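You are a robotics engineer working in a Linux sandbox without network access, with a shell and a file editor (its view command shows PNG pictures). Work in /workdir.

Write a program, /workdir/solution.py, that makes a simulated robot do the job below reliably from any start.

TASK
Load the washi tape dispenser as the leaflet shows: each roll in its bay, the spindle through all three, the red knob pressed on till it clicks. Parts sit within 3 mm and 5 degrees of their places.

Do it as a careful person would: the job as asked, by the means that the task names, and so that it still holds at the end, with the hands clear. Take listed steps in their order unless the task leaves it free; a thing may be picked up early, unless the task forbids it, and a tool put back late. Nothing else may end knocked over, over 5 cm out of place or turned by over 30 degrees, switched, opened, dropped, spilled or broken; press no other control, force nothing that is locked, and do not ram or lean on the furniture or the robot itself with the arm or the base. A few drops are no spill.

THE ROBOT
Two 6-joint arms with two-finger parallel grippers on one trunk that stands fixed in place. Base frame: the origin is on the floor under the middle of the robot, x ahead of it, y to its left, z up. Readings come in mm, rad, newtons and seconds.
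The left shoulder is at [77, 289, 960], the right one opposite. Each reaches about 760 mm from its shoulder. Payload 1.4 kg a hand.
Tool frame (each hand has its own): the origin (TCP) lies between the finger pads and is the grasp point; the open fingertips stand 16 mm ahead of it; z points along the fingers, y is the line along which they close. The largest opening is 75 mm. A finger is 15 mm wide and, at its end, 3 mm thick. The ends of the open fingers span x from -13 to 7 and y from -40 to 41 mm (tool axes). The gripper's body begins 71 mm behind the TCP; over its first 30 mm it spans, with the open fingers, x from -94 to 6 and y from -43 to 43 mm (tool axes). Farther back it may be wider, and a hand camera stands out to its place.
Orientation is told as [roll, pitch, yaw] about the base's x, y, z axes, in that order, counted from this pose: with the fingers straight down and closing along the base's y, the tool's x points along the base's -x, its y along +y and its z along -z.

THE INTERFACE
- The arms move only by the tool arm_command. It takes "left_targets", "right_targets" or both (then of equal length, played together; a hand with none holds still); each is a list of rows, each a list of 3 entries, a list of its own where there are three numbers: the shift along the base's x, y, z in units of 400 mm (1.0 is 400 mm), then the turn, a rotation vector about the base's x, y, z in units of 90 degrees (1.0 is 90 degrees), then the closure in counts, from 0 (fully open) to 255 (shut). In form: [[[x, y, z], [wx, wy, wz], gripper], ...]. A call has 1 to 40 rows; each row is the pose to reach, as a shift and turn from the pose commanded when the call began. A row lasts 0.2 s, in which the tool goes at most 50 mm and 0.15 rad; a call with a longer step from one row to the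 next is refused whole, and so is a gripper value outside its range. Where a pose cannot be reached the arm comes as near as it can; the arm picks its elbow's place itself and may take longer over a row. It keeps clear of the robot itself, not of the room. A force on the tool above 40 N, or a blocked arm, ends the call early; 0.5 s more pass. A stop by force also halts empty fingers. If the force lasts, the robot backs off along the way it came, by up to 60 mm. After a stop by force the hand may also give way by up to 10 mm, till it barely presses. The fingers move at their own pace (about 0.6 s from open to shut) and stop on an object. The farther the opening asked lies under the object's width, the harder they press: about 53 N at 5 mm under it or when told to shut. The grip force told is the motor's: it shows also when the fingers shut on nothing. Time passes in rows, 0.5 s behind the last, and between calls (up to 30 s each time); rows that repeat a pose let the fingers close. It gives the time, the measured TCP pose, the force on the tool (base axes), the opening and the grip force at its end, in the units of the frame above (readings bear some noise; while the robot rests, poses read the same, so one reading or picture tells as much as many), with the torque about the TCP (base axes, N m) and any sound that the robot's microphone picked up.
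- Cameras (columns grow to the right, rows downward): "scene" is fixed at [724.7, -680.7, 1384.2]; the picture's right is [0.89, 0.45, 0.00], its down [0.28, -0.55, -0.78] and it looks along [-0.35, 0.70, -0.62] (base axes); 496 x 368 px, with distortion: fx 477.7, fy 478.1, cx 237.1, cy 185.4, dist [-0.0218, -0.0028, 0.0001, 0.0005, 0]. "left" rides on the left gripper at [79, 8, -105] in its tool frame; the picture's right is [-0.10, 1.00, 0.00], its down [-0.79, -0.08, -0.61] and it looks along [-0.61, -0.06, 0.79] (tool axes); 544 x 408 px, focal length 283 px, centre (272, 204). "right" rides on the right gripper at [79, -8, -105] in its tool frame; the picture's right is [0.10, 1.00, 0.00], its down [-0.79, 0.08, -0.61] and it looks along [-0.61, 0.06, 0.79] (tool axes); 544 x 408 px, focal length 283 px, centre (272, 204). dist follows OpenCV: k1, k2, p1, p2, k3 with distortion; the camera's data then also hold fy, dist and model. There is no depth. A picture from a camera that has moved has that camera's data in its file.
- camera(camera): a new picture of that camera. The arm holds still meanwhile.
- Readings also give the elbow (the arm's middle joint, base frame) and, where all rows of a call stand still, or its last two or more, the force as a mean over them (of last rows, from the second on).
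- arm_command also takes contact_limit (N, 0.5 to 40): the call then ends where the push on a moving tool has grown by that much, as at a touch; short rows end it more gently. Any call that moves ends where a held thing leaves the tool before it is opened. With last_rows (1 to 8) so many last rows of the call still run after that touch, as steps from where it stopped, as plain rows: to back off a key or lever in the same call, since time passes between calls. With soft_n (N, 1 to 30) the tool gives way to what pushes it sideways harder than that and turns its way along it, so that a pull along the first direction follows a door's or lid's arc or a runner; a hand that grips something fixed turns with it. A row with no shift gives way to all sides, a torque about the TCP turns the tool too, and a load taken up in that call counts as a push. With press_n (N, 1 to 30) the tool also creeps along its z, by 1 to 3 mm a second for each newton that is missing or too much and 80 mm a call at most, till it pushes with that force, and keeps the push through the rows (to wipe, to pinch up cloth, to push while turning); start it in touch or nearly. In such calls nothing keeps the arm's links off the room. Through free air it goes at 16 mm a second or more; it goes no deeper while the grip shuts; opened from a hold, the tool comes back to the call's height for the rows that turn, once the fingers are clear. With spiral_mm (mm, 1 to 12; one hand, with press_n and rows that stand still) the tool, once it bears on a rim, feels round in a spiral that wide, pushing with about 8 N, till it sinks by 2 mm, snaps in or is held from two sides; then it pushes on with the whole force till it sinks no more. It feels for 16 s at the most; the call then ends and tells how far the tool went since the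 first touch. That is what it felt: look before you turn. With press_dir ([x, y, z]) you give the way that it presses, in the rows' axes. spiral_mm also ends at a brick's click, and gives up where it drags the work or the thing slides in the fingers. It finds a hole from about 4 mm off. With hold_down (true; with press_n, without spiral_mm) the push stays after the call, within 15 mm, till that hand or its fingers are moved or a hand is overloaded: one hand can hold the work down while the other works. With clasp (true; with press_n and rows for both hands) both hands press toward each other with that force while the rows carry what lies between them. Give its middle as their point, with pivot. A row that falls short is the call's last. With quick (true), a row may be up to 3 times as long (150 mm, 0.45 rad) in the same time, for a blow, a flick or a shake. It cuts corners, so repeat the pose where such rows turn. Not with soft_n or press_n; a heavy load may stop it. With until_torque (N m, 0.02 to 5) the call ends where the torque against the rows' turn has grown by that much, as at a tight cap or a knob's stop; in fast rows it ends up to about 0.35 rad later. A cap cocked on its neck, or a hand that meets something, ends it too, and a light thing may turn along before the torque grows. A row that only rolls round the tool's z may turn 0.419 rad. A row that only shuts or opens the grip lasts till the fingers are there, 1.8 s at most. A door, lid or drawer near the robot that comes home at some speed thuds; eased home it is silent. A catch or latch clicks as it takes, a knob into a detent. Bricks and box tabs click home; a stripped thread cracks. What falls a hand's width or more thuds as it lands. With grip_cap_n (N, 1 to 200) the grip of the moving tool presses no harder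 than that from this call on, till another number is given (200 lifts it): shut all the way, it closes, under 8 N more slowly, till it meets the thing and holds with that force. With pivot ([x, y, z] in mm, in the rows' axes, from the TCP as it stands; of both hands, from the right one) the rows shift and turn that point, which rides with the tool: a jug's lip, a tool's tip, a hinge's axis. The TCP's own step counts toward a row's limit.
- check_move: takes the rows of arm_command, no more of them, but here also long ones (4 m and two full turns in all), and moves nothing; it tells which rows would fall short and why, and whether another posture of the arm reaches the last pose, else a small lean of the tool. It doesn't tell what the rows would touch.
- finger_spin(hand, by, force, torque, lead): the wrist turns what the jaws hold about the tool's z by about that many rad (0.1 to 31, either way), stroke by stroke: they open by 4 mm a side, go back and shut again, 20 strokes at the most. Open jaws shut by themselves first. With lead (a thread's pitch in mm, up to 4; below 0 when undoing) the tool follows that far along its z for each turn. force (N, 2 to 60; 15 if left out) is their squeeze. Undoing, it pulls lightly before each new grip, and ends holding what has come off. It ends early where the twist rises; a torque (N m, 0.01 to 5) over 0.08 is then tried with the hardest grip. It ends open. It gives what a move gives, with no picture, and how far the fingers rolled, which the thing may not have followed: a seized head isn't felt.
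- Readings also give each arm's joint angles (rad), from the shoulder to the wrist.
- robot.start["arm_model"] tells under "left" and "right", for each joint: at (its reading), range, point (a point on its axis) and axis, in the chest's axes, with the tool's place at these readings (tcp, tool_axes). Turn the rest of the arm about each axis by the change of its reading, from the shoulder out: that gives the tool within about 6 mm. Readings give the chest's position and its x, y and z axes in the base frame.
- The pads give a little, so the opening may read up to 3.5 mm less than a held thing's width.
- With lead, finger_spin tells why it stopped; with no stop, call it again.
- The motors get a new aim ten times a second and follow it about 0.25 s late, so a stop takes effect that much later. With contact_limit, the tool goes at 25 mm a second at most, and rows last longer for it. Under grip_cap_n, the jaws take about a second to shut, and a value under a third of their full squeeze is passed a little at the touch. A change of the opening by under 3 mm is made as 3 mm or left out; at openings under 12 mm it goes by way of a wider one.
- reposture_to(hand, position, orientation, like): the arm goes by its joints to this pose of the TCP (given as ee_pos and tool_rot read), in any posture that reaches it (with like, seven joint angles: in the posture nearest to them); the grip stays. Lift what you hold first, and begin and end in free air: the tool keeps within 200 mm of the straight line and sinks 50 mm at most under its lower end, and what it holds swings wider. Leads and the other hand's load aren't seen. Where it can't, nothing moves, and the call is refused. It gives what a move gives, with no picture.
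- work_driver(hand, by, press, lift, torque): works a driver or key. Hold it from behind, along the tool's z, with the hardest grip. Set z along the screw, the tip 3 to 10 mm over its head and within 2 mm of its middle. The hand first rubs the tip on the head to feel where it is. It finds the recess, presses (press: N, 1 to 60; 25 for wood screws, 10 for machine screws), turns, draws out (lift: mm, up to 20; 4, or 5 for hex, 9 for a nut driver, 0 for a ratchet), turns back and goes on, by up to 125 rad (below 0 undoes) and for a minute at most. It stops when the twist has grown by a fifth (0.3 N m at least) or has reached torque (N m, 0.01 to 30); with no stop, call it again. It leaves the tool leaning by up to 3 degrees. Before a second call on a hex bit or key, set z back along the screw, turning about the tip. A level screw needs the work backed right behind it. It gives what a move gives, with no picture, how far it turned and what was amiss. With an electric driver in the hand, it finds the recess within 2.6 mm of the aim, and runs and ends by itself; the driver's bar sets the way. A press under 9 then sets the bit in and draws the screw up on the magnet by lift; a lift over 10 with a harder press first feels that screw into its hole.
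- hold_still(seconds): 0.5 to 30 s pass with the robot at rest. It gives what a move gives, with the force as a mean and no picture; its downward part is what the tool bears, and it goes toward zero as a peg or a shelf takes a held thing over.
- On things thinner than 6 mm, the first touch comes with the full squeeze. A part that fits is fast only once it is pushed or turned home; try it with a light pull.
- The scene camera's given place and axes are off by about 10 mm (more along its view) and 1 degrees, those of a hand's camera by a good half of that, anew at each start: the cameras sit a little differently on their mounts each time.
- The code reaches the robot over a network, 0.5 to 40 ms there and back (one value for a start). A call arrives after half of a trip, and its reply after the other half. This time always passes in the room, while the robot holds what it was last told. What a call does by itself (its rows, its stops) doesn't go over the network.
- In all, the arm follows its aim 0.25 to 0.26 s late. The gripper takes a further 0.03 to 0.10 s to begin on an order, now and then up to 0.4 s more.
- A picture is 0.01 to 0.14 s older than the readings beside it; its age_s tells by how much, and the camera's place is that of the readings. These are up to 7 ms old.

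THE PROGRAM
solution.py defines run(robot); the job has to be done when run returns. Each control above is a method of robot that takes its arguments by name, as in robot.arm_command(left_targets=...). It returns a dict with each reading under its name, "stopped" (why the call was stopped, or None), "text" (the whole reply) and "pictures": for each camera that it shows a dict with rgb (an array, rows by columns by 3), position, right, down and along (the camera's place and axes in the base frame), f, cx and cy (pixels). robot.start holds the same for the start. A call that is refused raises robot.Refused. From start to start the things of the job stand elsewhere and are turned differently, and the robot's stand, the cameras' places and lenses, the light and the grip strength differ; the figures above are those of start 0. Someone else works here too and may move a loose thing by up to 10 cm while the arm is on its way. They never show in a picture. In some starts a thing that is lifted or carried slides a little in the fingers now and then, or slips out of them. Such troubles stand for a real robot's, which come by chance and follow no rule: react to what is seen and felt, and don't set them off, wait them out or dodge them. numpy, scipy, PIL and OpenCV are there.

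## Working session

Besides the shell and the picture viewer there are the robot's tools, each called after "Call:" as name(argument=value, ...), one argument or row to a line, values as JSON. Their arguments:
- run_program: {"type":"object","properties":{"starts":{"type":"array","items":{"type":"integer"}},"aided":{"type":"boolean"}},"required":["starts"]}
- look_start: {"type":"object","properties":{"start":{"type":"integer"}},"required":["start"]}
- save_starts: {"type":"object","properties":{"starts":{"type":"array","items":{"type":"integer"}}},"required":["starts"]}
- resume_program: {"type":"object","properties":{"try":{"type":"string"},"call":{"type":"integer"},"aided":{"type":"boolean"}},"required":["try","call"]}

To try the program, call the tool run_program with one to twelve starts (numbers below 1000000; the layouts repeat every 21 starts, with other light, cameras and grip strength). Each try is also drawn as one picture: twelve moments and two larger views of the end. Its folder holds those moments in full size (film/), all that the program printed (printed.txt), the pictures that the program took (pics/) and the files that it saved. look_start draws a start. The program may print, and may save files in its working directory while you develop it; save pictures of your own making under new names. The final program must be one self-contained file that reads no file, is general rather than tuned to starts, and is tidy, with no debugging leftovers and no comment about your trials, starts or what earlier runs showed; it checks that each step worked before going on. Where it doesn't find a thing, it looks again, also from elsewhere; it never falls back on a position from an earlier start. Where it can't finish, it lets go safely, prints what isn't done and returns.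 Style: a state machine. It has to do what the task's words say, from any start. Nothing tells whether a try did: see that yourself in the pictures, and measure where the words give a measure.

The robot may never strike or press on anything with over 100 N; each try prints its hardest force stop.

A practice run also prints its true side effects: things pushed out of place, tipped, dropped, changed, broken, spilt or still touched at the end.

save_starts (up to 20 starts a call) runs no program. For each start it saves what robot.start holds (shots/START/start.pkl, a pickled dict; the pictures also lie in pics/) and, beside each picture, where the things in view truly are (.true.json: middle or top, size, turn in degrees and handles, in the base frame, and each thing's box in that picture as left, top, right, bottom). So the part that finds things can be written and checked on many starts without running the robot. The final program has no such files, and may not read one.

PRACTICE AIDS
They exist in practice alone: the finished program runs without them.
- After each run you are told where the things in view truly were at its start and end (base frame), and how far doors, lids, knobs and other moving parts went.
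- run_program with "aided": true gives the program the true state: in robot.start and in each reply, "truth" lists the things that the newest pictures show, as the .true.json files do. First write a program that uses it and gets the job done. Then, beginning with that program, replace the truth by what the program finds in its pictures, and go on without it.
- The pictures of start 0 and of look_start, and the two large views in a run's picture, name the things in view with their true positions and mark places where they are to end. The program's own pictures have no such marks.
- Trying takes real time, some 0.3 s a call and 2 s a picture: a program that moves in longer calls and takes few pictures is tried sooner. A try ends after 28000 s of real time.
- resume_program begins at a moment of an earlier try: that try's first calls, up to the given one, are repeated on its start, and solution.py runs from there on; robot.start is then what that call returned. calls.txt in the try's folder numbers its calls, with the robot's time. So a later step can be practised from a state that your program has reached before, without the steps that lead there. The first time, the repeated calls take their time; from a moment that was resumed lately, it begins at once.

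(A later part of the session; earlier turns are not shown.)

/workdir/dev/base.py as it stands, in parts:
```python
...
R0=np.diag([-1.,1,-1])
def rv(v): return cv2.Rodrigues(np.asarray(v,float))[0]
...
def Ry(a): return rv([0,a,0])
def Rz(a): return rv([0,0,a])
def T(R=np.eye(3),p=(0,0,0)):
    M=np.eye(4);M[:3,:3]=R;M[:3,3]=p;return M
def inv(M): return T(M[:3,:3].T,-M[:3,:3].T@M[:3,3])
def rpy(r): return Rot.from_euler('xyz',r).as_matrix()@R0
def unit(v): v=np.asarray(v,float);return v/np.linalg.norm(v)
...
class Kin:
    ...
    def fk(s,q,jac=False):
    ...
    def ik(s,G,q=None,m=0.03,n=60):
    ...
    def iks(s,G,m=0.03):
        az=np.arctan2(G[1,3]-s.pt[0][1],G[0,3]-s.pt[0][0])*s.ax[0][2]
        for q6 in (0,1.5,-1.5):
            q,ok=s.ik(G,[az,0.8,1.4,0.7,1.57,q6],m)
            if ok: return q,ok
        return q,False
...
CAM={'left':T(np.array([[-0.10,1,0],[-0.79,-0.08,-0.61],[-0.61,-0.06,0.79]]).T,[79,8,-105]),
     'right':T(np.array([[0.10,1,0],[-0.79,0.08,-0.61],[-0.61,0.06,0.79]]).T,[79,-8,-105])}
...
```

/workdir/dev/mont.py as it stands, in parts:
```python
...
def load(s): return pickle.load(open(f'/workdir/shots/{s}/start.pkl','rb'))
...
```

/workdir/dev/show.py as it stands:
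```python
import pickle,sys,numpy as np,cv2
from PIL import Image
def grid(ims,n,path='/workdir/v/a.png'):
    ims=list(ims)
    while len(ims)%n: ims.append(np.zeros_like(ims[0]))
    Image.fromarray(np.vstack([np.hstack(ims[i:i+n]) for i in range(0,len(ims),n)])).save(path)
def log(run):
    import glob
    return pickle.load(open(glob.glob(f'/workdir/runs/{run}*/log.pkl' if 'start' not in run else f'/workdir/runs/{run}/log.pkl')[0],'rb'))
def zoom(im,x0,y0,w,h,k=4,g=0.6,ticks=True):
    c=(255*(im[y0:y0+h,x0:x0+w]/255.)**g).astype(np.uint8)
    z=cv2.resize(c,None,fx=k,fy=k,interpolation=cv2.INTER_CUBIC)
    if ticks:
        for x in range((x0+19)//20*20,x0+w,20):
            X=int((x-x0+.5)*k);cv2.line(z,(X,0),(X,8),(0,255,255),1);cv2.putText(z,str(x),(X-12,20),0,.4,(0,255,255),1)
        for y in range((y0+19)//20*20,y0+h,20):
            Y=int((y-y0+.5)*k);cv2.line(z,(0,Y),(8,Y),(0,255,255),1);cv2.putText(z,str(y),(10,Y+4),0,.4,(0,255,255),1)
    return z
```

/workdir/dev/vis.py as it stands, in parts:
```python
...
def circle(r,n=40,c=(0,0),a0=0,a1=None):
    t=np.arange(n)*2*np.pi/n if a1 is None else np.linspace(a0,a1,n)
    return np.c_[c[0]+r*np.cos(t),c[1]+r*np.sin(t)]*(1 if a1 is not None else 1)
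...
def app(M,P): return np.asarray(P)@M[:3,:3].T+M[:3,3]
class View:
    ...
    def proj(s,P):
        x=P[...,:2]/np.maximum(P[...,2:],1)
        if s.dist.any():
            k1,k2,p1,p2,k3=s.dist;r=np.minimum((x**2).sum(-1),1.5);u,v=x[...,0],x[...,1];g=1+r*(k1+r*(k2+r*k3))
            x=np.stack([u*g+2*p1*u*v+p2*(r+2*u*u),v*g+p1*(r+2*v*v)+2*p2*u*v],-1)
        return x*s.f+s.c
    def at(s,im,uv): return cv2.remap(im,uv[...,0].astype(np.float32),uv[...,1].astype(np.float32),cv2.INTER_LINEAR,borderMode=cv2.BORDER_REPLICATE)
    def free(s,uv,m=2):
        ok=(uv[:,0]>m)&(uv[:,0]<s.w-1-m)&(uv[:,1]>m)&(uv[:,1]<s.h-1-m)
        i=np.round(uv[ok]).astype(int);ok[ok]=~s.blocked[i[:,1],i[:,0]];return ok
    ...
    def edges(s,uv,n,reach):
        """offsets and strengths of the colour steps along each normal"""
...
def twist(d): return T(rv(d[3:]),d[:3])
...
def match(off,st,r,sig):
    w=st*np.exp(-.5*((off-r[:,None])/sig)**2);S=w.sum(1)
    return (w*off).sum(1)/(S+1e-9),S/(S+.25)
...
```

```bash
cd /workdir/dev; cat > c5.py <<'E'
from base import *
from show import *
np.set_printoptions(precision=2,suppress=True,linewidth=190)
for run in ['005_start1','005_start4','005_start18']:
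  mv,st=pickle.load(open(f'/workdir/runs/{run}/mv.pkl','rb'))
  for h in CAM:
    k=Kin(st,h);E=[];Tq=[];dq=[];pq=None
    for hh,C,r in mv:
        if hh!=h: continue
        G=T(rpy(r[h+'_tool_rot']),r[h+'_ee_pos']);q0=np.array(r[h+'_joint angles'])[J]
        q=k.ik(G,q0,m=-.1)[0];qc=k.ik(C,q0,m=-.1)[0];Jm=k.fk(q,True)[1];Jm[:3]/=1000
        E.append(q-qc);Tq.append(Jm.T@np.r_[r[h+'_wrist_force'],r[h+'_wrist_torque']]);dq.append(q-(q if pq is None else pq));pq=q
    E=np.array(E);Tq=np.array(Tq);dq=np.array(dq)
    P=np.array([np.polyfit(E[:,j],Tq[:,j],1) for j in range(6)])
    print(run,h,'K',P[:,0],'t0',P[:,1],'corr',np.array([np.corrcoef(E[:,j],Tq[:,j])[0,1] for j in range(6)]))
    print('    up',np.array([np.median(E[dq[:,j]>.008,j]) for j in range(6)])*1e3,'down',np.array([np.median(E[dq[:,j]<-.008,j]) for j in range(6)])*1e3)
ims=[]
for run in ['005_start1','005_start4','005_start18']:
    L=[x for x in log(run) if x[0][0]=='finger'];print([x[0][1] for x in L])
    ims+=[L[i][2]['pictures'][L[i][1]]['rgb'][::-1,::-1][:300] for i in(0,3,6)]
grid(ims,3)
E
python3 c5.py
```

```text
005_start1 left K [ 40.6  -36.37  62.17 -37.23 -10.21   8.08] t0 [-0.02 -0.02  0.22  0.19  0.02  0.  ] corr [ 0.53 -0.66  0.76 -0.44 -0.49  0.69]
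    up [ -6.05 -14.23  -9.4   -8.41  -7.2   -8.35] down [ 5.13 14.94 10.62  8.03  7.83  7.76]
005_start1 right K [ 13.57 -24.42  48.93 -40.25   1.2    4.65] t0 [ 0.04  0.07 -0.21 -0.13 -0.01  0.02] corr [ 0.22 -0.59  0.6  -0.42  0.06  0.35]
    up [ -5.73 -15.19  -7.24 -11.99  -7.67  -8.8 ] down [ 5.31 13.47 14.88  6.66  7.25  6.03]
005_start4 left K [ -2.63 -15.83  42.75 -35.87   2.22   6.87] t0 [-0.01  0.08 -0.05  0.01 -0.   -0.  ] corr [-0.05 -0.41  0.67 -0.56  0.2   0.5 ]
    up [ -4.04 -11.34 -10.02 -12.14  -8.51  -8.42] down [ 4.54 17.03 13.22  9.12  5.38  7.47]
005_start4 right K [ 15.61 -21.67  28.97 -41.11   2.54   6.6 ] t0 [ 0.09  0.21  0.15  0.08 -0.02  0.01] corr [ 0.26 -0.64  0.59 -0.56  0.15  0.33]
    up [ -4.42 -18.12 -11.37 -11.83  -8.05  -8.16] down [ 5.6  16.11 21.68  9.32  5.91  6.96]
005_start18 left K [ 48.91  -9.98  42.63 -41.22  -8.24   9.41] t0 [-0.13  0.22 -0.05 -0.09  0.04 -0.02] corr [ 0.52 -0.34  0.69 -0.7  -0.38  0.49]
    up [ -5.18 -16.16  -6.94 -17.51  -7.97  -7.82] down [ 4.83 18.29 19.06  5.71  7.6   4.73]
005_start18 right K [ 18.23 -12.4    7.9   -5.03   1.06   4.01] t0 [-0.05  0.09  0.03  0.05  0.   -0.01] corr [ 0.19 -0.42  0.26 -0.11  0.05  0.24]
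    up [ -3.84 -15.8  -10.76  -5.14  -6.99  -6.02] down [ 4.05 15.87 10.29 14.13  6.63  7.77]
[75.0, 57.1, 47.0, 26.0, 0.0, 75.0, 75.0, 57.1, 47.0, 26.0, 0.0, 75.0]
[74.9, 56.9, 47.2, 26.1, 0.0, 74.9, 74.9, 56.9, 47.2, 26.1, 0.0, 74.9]
[75.0, 57.0, 46.9, 25.9, 0.0, 74.7, 75.0, 57.0, 46.9, 25.9, 0.0, 74.7]
```

View /workdir/v/a.png

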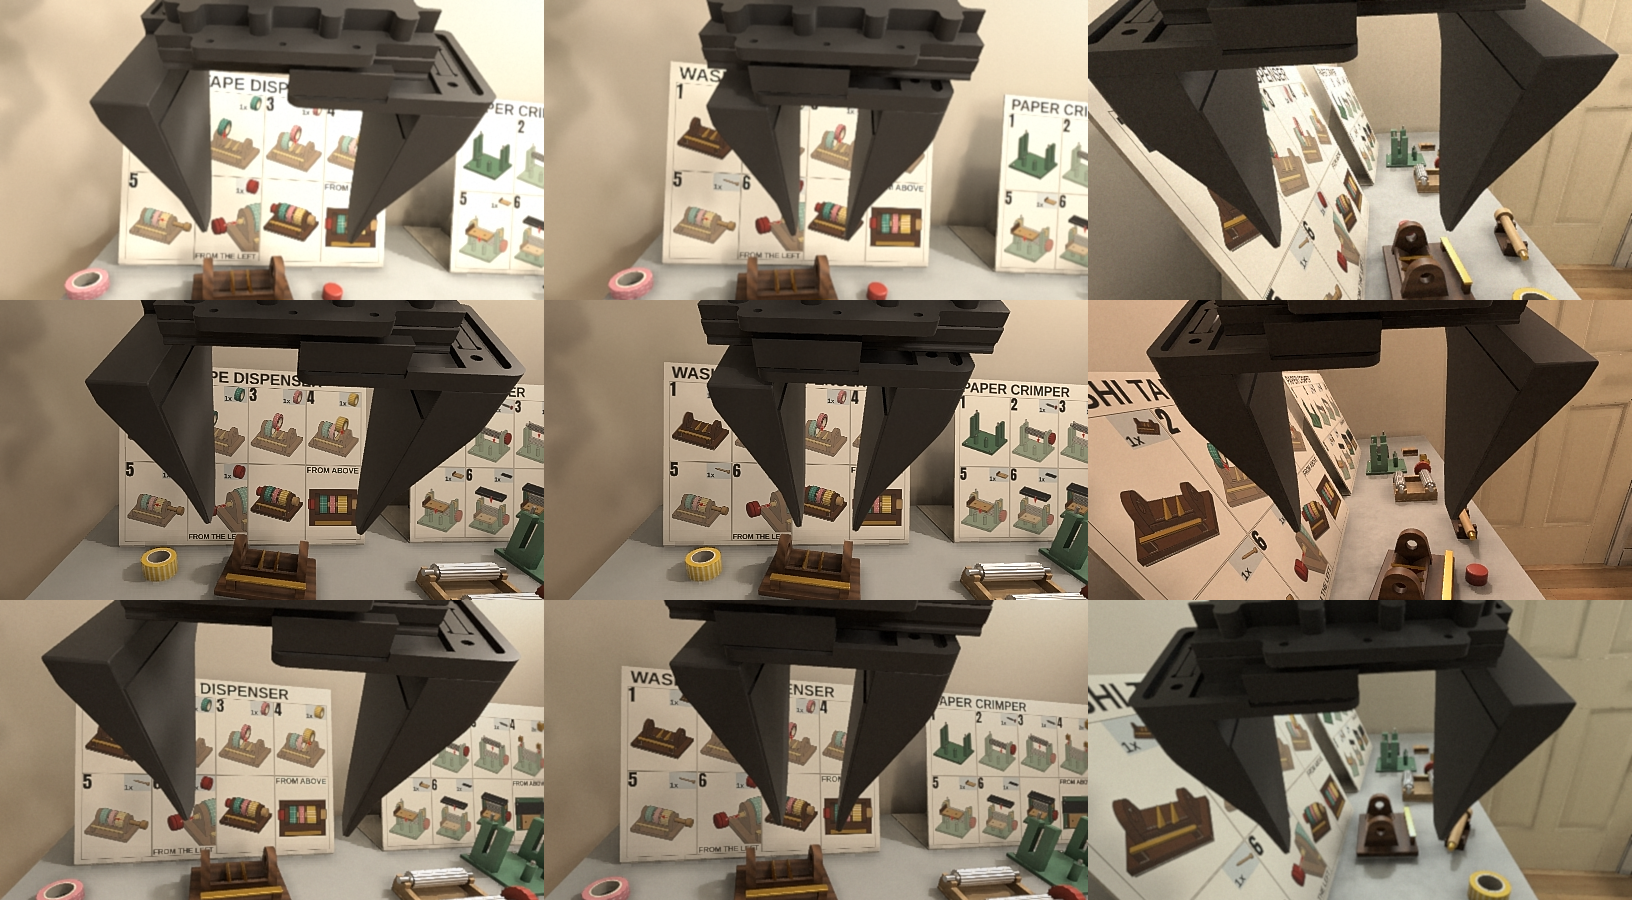

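```bash
cd /workdir/dev; python3 - <<'E'
from show import *
L=[x for x in log('005_start4') if x[0][0]=='finger']
ims=[np.ascontiguousarray(L[i][2]['pictures'][L[i][1]]['rgb'][::-1,::-1]) for i in(0,6)]
grid([zoom(i,30,0,510,250,3,.5) for i in ims],1)
E
```

```text
(no output)
```

View /workdir/v/a.png

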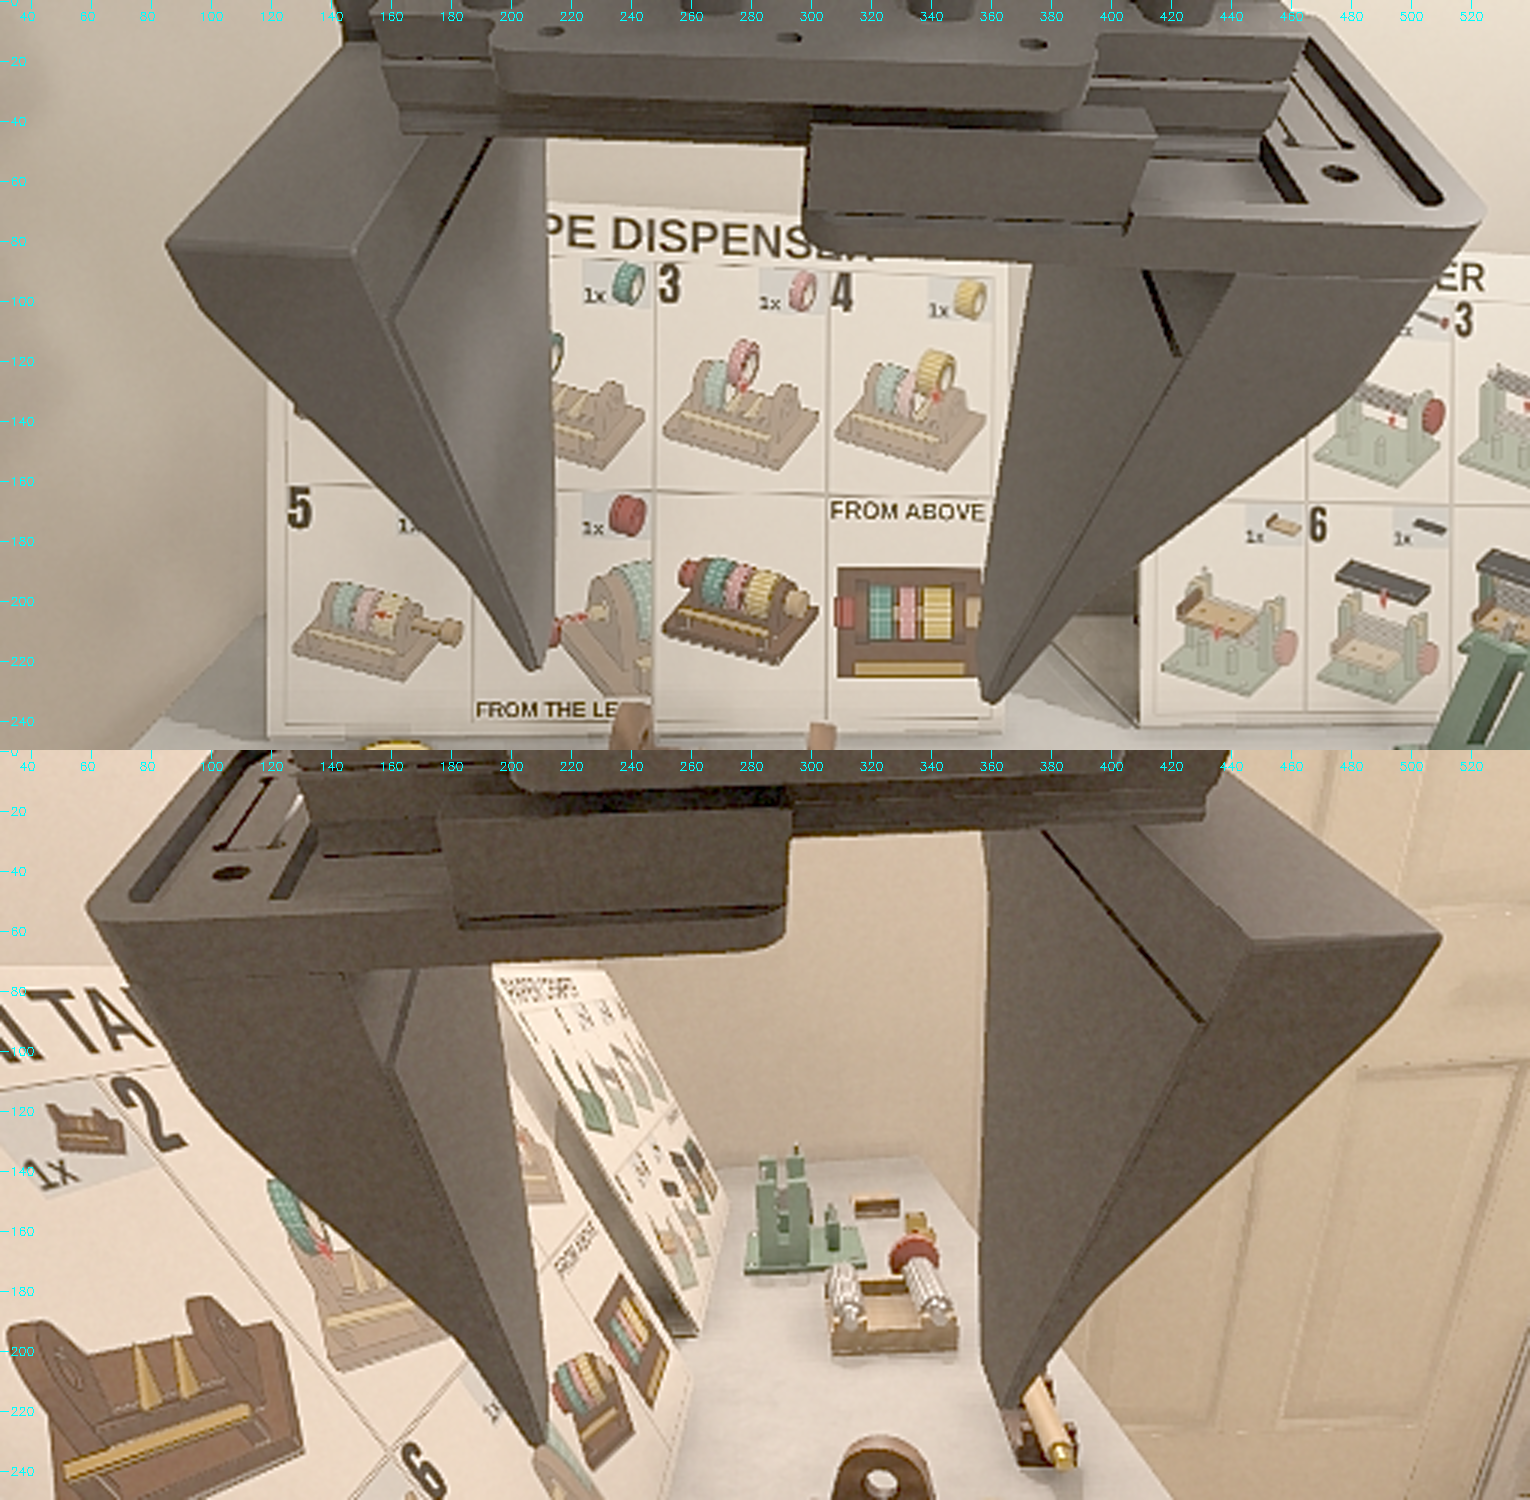

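```bash
cd /workdir/dev; cat > c6.py <<'E'
from models import *
from show import *
from scipy.optimize import least_squares
from scipy.sparse import lil_matrix
np.set_printoptions(precision=1,suppress=True,linewidth=190)
X0={('005_start1','left'):[-9.2,-.9,10.6,-.2,-.4,.1],('005_start1','right'):[4.1,1.5,-10.2,.1,0,-.1],('005_start4','left'):[2.7,7.6,3.8,-.1,-.6,0],('005_start4','right'):[4.2,4.8,-3,-.5,1.1,-.1],('005_start18','left'):[-2.9,2.2,-3.8,0,0,0],('005_start18','right'):[2.1,-4.7,4.8,.7,0,.2]}
obs=[];cams={}
for run,h in X0:
    st=pickle.load(open(f'/workdir/runs/{run}/mv.pkl','rb'))[1];v=View(st['pictures'][h])
    C=inv(T(rpy(st[h+'_tool_rot']),st[h+'_ee_pos']))@v.T;x=np.array(X0[run,h]);cams[run,h]=inv(T(rv(x[3:]*D),x[:3])@C)
    for tag,c,r in log(run):
        if tag[0]=='finger' and c==h: obs.append(((run,h),tag[1],View(r['pictures'][c])))
v=[o for o in obs if o[0]==('005_start4','right')][0][2];C=inv(cams['005_start4','right'])
def back(px,ax,val):
    u=544-30-px[0]/3-.5;w=408-px[1]/3-.5;d=C[:3,:3]@[*((np.array([u,w])-v.c)/v.f),1];return C[:3,3]+d*(val-C[ax,3])/d[ax]
lines=[(1,[(330,58,0,-35),(167,243,0,-12),(203,312,0,-10),(300,402,0,-8),(385,488,0,-5),(465,575,0,-3),(528,670,0,3),(543,666,0,0),(555,622,1,37.5),(553,420,1,37.5),(546,170,1,37.5)]),
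(-1,[(808,155,0,3),(803,235,0,3),(830,254,0,3),(1015,263,0,3)][::1]),
(-1,[(1028,280,1,-37.5),(1000,450,1,-37.5),(978,660,1,-37.5),(983,700,0,0),(996,703,0,3),(1040,632,0,-3),(1140,558,0,-8),(1350,397,0,-8),(1455,283,0,-5),(1487,210,0,-2),(1345,45,0,-35)]),
(0,[(560,139,0,0),(800,146,0,0)])]
V=[];seg=[];mov=[]
for m,pl in lines:
    for i,p in enumerate(pl):
        if i: seg.append((len(V)-1,len(V)))
        V.append(back(p[:2],p[2],p[3])-[0,m*37.5,0]);mov.append(m)
V=np.array(V);mov=np.array(mov);V0=V.copy();keys=list(cams);cam0=dict(cams)
S=[(a,b,t) for a,b in seg for n in [max(2,int(np.linalg.norm(v.proj(app(inv(C),V[[a]]))-v.proj(app(inv(C),V[[b]])))/4))] for t in(np.arange(n)+.5)/n]
A,B,Tt=[np.array(x) for x in zip(*S)]
def pts(V,h,w):
    W=V+np.outer(mov,[0,w/2,0]);W=W*([1,-1,1] if h=='left' else 1);return W[A]*(1-Tt[:,None])+W[B]*Tt[:,None],W[B]-W[A]
for wmin,sig,freeV in[(70,6,0),(70,3,0),(70,2,1),(50,5,1),(50,3,1),(40,4,1),(20,4,1),(20,2,1),(20,1.5,1),(20,1,1),(20,.7,1),(20,.7,1)]:
    dat=[]
    for k,w,vv in obs:
        if w<wmin: continue
        P,t=pts(V,k[1],w);uv=vv.proj(app(cams[k],P));tt=vv.proj(app(cams[k],P+t*.01))-uv;tt/=np.linalg.norm(tt,axis=1)[:,None];n=np.c_[-tt[:,1],tt[:,0]]
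        off,st=vv.edges(uv,n,int(3*sig+1));G=uv[:,None]+off[...,None]*n[:,None];l=vv.im.mean(2)
        a,b=vv.at(l,G+2*n[:,None]),vv.at(l,G-2*n[:,None])
        if k[1]=='left': a,b=b,a
        st=st*(a>b*1.5+5)*(b<110)
        y,wt=match(off,st,np.zeros(len(uv)),sig);wt*=vv.free(uv,4);dat.append((k,w,vv,uv+y[:,None]*n,n,np.sqrt(wt)))
    def res(x):
        dV=x[36:].reshape(-1,3);r=[]
        for k,w,vv,uv,n,wt in dat:
            M=cam0[k]@twist(x[6*keys.index(k):][:6]*[1,1,1,D,D,D]);r.append(((vv.proj(app(M,pts(V0+dV,k[1],w)[0]))-uv)*n).sum(1)*wt)
        return np.concatenate(r+[x[:36]/np.tile([1,1,1,.4,.4,.4],6)*2,x[36:]/(15 if freeV else .01)])
    x=least_squares(res,x if sig!=6 else np.zeros(36+V.size),loss='soft_l1',f_scale=sig/2,max_nfev=6,x_scale='jac').x
    V=V0+x[36:].reshape(-1,3);cams={k:cam0[k]@twist(x[6*i:][:6]*[1,1,1,D,D,D]) for i,k in enumerate(keys)}
    print(wmin,sig,np.mean([d[5].mean() for d in dat]).round(2),res(x)[:-len(x)].std().round(2))
print(x[:36].reshape(6,6));print(np.c_[V,mov].tolist().__class__);print([[round(float(a),1) for a in r] for r in np.c_[V,mov]])
ims=[]
for k,w,vv in [obs[i] for i in(0,9,14,21,24,33)]:
    im=cv2.resize(vv.rgb,None,fx=1.5,fy=1.5)
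    for p in vv.proj(app(cams[k],pts(V,k[1],w)[0])): cv2.circle(im,tuple(((p+.5)*1.5*16-8).astype(int).tolist()),14,(0,255,0),-1,cv2.LINE_AA,4)
    ims.append(im[::-1,::-1][:400])
grid(ims,2);pickle.dump((V,mov,seg,cams),open('c6.pkl','wb'))
E
export OMP_NUM_THREADS=1 OPENBLAS_NUM_THREADS=1; time python3 c6.py
```

```text
70 6 0.74 2.98
70 3 0.66 1.29
70 2 0.71 0.68
50 5 0.78 1.26
50 3 0.75 0.88
40 4 0.75 1.12
20 4 0.73 1.27
20 2 0.69 0.9
20 1.5 0.67 0.75
20 1 0.62 0.56
20 0.7 0.56 0.43
20 0.7 0.56 0.43
[[ 1.9 -1.4  0.4 -0.3 -1.  -0.2]
 [ 1.9 -0.  -0.  -0.4 -0.1 -0.5]
 [ 2.7 -0.7  0.5 -0.3  0.2  0.8]
 [ 0.6  0.1 -0.6 -0.5 -0.2 -0. ]
 [ 5.5 -0.1  3.3  0.1  0.1  0.6]
 [ 2.9 -0.5 -0.1 -0.3  0.   0.7]]
<class 'list'>
[[-46.4, 23.2, -62.5, 1.0], [0.2, 27.8, -58.8, 1.0], [-1.2, 29.0, -50.0, 1.0], [-3.0, 27.6, -40.4, 1.0], [0.5, 17.2, -26.0, 1.0], [2.4, 7.9, -9.6, 1.0], [4.9, 1.6, 15.0, 1.0], [-0.8, 2.6, 23.5, 1.0], [-8.2, -1.0, 13.5, 1.0], [-25.5, -0.3, -2.7, 1.0], [-57.9, 2.4, -37.0, 1.0], [2.8, 34.3, -67.2, -1.0], [-0.1, 34.7, -63.0, -1.0], [2.7, 31.6, -62.9, -1.0], [-3.8, -1.1, -59.2, -1.0], [-49.6, -3.2, -29.5, -1.0], [-29.9, -0.9, -16.5, -1.0], [-9.7, -1.0, 17.2, -1.0], [2.7, -1.3, 18.1, -1.0], [2.0, -4.5, 18.9, -1.0], [3.5, -8.2, -7.7, -1.0], [1.6, -17.8, -28.0, -1.0], [0.5, -26.6, -46.7, -1.0], [-1.3, -28.4, -60.3, -1.0], [1.3, -26.2, -67.3, -1.0], [-58.1, -25.4, -68.2, -1.0], [-0.0, 1183.4, -71.9, 0.0], [-0.0, 153.4, -72.0, 0.0]]
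real	0m7.888s
user	0m7.578s
sys	0m0.243s
```

View /workdir/v/a.png

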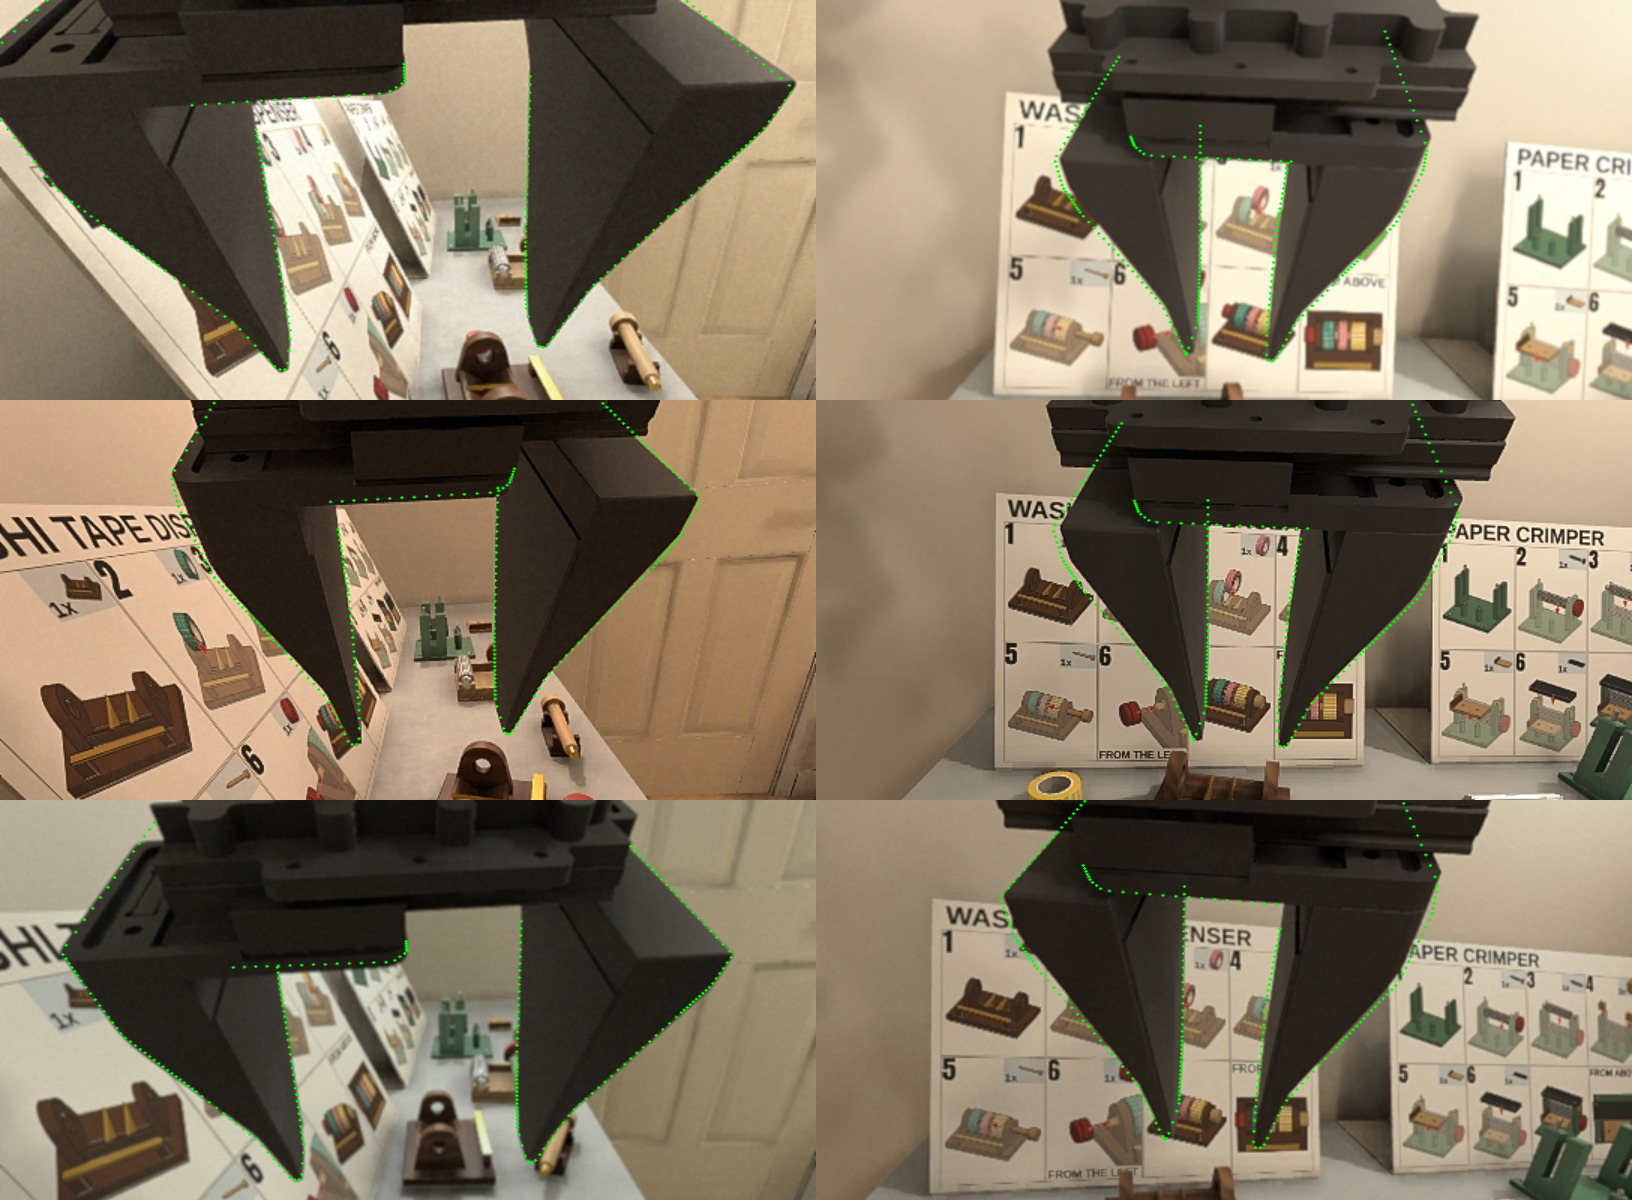

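```bash
cd /workdir/dev; python3 - <<'E'
s=open('c6.py').read()
a=s.index("for wmin,sig,freeV");b=s.index("print(x[:36]")
new='''ray=np.array([unit(p+[0,m*37.5,0]-C[:3,3]) for p,m in zip(V0,mov)]);pad=np.array([p[2]==1 for m,pl in lines for p in pl])
x=np.zeros(36+V.size)
for wmin,sig,freeV in[(70,6,0),(70,3,0),(70,2,0),(50,5,1),(50,4,1),(50,3,1),(50,3,1),(50,2,1),(40,3,1),(40,2,1),(40,2,1),(40,1.5,1),(40,1,1),(40,1,1),(40,.7,1),(40,.7,1)]:
    dat=[]
    for k,w,vv in obs:
        if w<wmin: continue
        P,t=pts(V,k[1],w);uv=vv.proj(app(cams[k],P));tt=vv.proj(app(cams[k],P+t*.01))-uv;tt/=np.linalg.norm(tt,axis=1)[:,None];n=np.c_[-tt[:,1],tt[:,0]]
        off,st=vv.edges(uv,n,int(3*sig+1));G=uv[:,None]+off[...,None]*n[:,None];l=vv.im.mean(2)
        a,b=vv.at(l,G+2*n[:,None]),vv.at(l,G-2*n[:,None])
        if k[1]=='left': a,b=b,a
        st=st*(a>b*1.5+5)*(b<110)
        y,wt=match(off,st,np.zeros(len(uv)),sig);wt*=vv.free(uv,4);dat.append((k,w,vv,uv+y[:,None]*n,n,np.sqrt(wt)*(1 if w>70 else .5)))
    def res(x):
        dV=x[36:].reshape(-1,3);r=[];dep=(dV*ray).sum(1)
        for k,w,vv,uv,n,wt in dat:
            M=cam0[k]@twist(x[6*keys.index(k):][:6]*[1,1,1,D,D,D]);r.append(((vv.proj(app(M,pts(V0+dV,k[1],w)[0]))-uv)*n).sum(1)*wt)
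        return np.concatenate(r+[x[:36]/np.tile([1,1,1,.4,.4,.4],6)*2,(dV-dep[:,None]*ray).ravel()/(1.5 if freeV else .01),dep/(15 if freeV else .01),dV[pad,1]*3])
    x=least_squares(res,x,max_nfev=4).x
    V=V0+x[36:].reshape(-1,3);cams={k:cam0[k]@twist(x[6*i:][:6]*[1,1,1,D,D,D]) for i,k in enumerate(keys)}
    print(wmin,sig,np.mean([d[5].mean() for d in dat]).round(2),res(x)[:len(dat)*len(A)].std().round(2))
'''
s=s[:a]+new+s[b:]
s=s.replace("(0,9,14,21,24,33)","(0,2,14,19,24,32)")
open('c6.py','w').write(s)
E
export OMP_NUM_THREADS=1 OPENBLAS_NUM_THREADS=1; time python3 c6.py
```

```text
70 6 0.74 2.17
70 3 0.76 1.4
70 2 0.76 1.15
50 5 0.7 1.07
50 4 0.71 0.83
50 3 0.7 0.63
50 3 0.7 0.62
50 2 0.68 0.47
40 3 0.62 0.58
40 2 0.6 0.45
40 2 0.6 0.45
40 1.5 0.6 0.38
40 1 0.58 0.31
40 1 0.58 0.28
40 0.7 0.57 0.22
40 0.7 0.57 0.21
[[-0.4 -1.1  0.4 -0.3 -0.3 -0.5]
 [ 0.1 -0.8 -1.1  0.1  0.  -0.5]
 [ 0.4 -0.5  0.9 -0.3 -0.1  0.1]
 [-1.1 -0.5 -1.1 -0.4  0.4 -0.5]
 [ 2.7  0.   3.5  0.1 -0.3  0.3]
 [ 0.7 -1.3 -0.3 -0.   0.2  0.8]]
<class 'list'>
[[-41.3, 23.9, -61.9, 1.0], [7.0, 24.2, -61.7, 1.0], [6.1, 25.1, -53.2, 1.0], [6.4, 19.9, -41.6, 1.0], [7.1, 13.4, -28.3, 1.0], [7.2, 6.5, -12.1, 1.0], [8.3, 1.1, 13.2, 1.0], [4.8, 0.1, 16.9, 1.0], [-6.3, -0.3, 14.8, 1.0], [-28.4, 0.2, -11.4, 1.0], [-52.3, 1.0, -42.9, 1.0], [4.1, 34.6, -73.2, -1.0], [3.4, 34.9, -63.0, -1.0], [6.9, 31.8, -63.3, -1.0], [6.9, 13.7, -63.3, -1.0], [-40.8, -1.0, -34.7, -1.0], [-27.3, -0.8, -11.7, -1.0], [-4.8, -0.1, 15.3, -1.0], [7.2, 0.0, 13.8, -1.0], [6.5, -3.0, 15.5, -1.0], [6.4, -7.6, -10.7, -1.0], [7.0, -13.0, -24.9, -1.0], [6.1, -24.0, -49.2, -1.0], [4.6, -25.1, -67.0, -1.0], [4.3, -25.3, -67.3, -1.0], [-52.8, -34.8, -60.8, -1.0], [-0.8, 19.9, -69.8, 0.0], [-0.6, -3.1, -69.8, 0.0]]
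real	0m15.131s
user	0m14.709s
sys	0m0.278s
```

View /workdir/v/a.png

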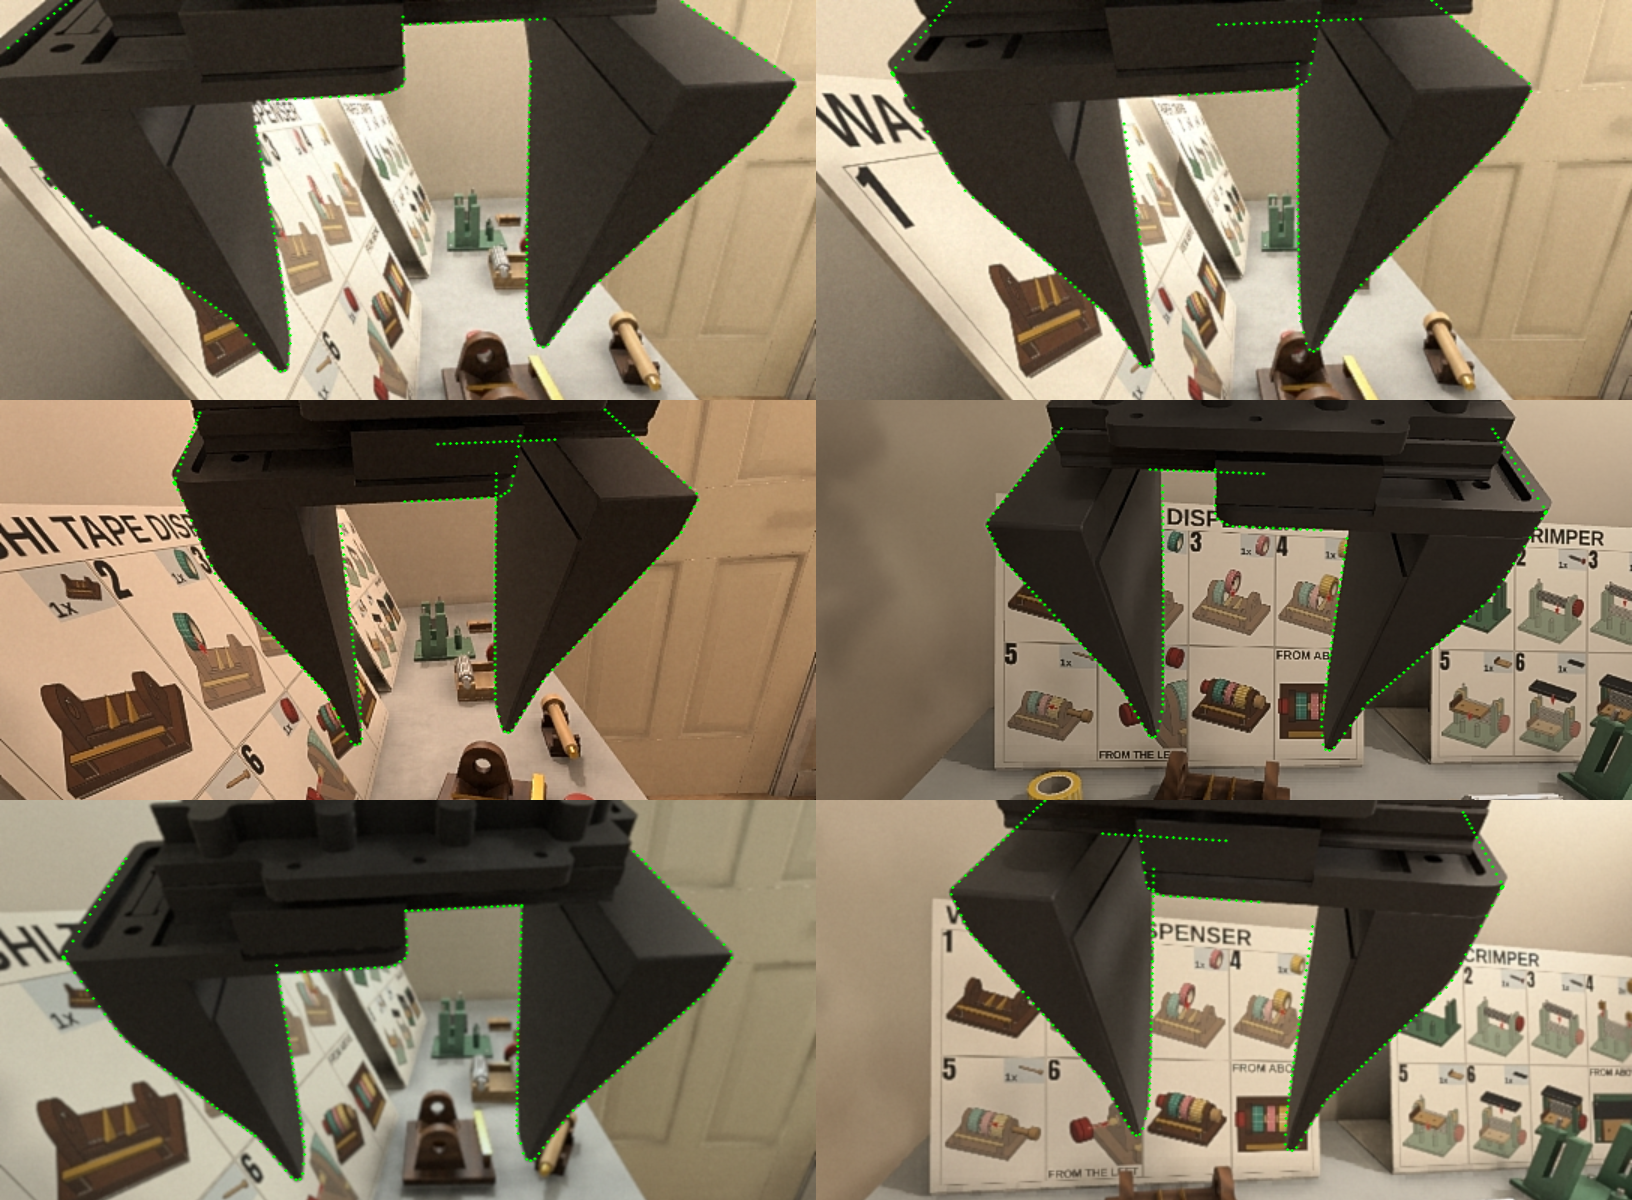

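```bash
cd /workdir/dev
cat > k1.py <<'E'
from base import *
np.set_printoptions(precision=2,suppress=True,linewidth=190)
st=pickle.load(open('/workdir/shots/0/start.pkl','rb'));k=Kin(st,'right');kl=Kin(st,'left')
z=k.fk(np.array([0,0,np.pi/2,np.pi/2,np.pi/2,0]),True);print(z[0],z[2])
z=kl.fk(np.array([0,0,np.pi/2,np.pi/2,np.pi/2,0]),True);print(z[0],z[2])
def tool(az,tilt): return Rz(az)@Ry(-tilt)@R0
for tilt in (-33,-28):
  print('tilt',tilt,' az 0..180 step 10')
  for r in range(220,640,30):
    print(r,''.join('#' if k.iks(T(tool(a*D,tilt*D),[60+r,-300,760]),.06)[1] else '.' for a in range(0,181,10)))
for tilt,z in ((57,790),(57,840),(0,790),(20,790),(-20,790)):
  print('tilt',tilt,z)
  for r in range(340,740,40):
    print(r,''.join('#' if k.iks(T(tool(a*D,tilt*D),[60+r,-300,z]),.06)[1] else '.' for a in range(0,181,10)))
E
export OMP_NUM_THREADS=1 OPENBLAS_NUM_THREADS=1; time python3 k1.py
```

```text
[[  -1.      0.     -0.    280.81]
 [   0.      1.      0.   -300.18]
 [   0.      0.     -1.   1043.61]
 [   0.      0.      0.      1.  ]] [[  59.84 -300.11  919.  ]
 [  79.86 -300.13  959.9 ]
 [  79.81 -300.06 1223.88]
 [ 324.81 -300.12 1283.9 ]
 [ 364.36 -300.19 1209.89]
 [ 324.87 -300.17 1174.6 ]]
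[[  -1.      0.     -0.    280.96]
 [   0.      1.     -0.    299.81]
 [   0.     -0.     -1.   1043.65]
 [   0.      0.      0.      1.  ]] [[  59.96  299.89  919.  ]
 [  79.93  299.89  959.9 ]
 [  79.98  299.86 1223.95]
 [ 325.02  299.79 1283.88]
 [ 364.44  299.8  1209.9 ]
 [ 325.    299.82 1174.57]]
tilt -33  az 0..180 step 10
220 ###############....
250 ##############.....
280 ##############.....
310 ##############.....
340 ..############.....
370 .....#########.....
400 ......#######......
430 .......######......
460 ........#####......
490 .........####......
520 ..........###......
550 ...........##......
580 ............#......
610 ...................
tilt -28  az 0..180 step 10
220 ###############....
250 ##############.....
280 ##############.....
310 ##############.....
340 ##############.....
370 ...##########......
400 .....########......
430 ......#######......
460 .......######......
490 .........####......
520 ..........###......
550 ...........##......
580 ............#......
610 ...................
tilt 57 790
340 #########..........
380 #########..........
420 #########..........
460 ##########.........
500 #########..........
540 #########..........
580 ########...........
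620 #######............
660 #####..............
700 ###................
tilt 57 840
340 #########..........
380 #########..........
420 #########..........
460 #########..........
500 #########..........
540 ########...........
580 #######............
620 ######.............
660 #####..............
700 ###................
tilt 0 790
340 #############......
380 #############......
420 #############......
460 ############.......
500 .....#######.......
540 ...........#.......
580 ...................
620 ...................
660 ...................
700 ...................
tilt 20 790
340 ############.......
380 ############.......
420 ############.......
460 ############.......
500 ############.......
540 ########...........
580 ...................
620 ...................
660 ...................
700 ...................
tilt -20 790
340 #############......
380 #############......
420 ....#########......
460 .......######......
500 .........####......
540 ..........###......
580 ............#......
620 ...................
660 ...................
700 ...................
real	0m33.782s
user	0m33.608s
sys	0m0.045s
```

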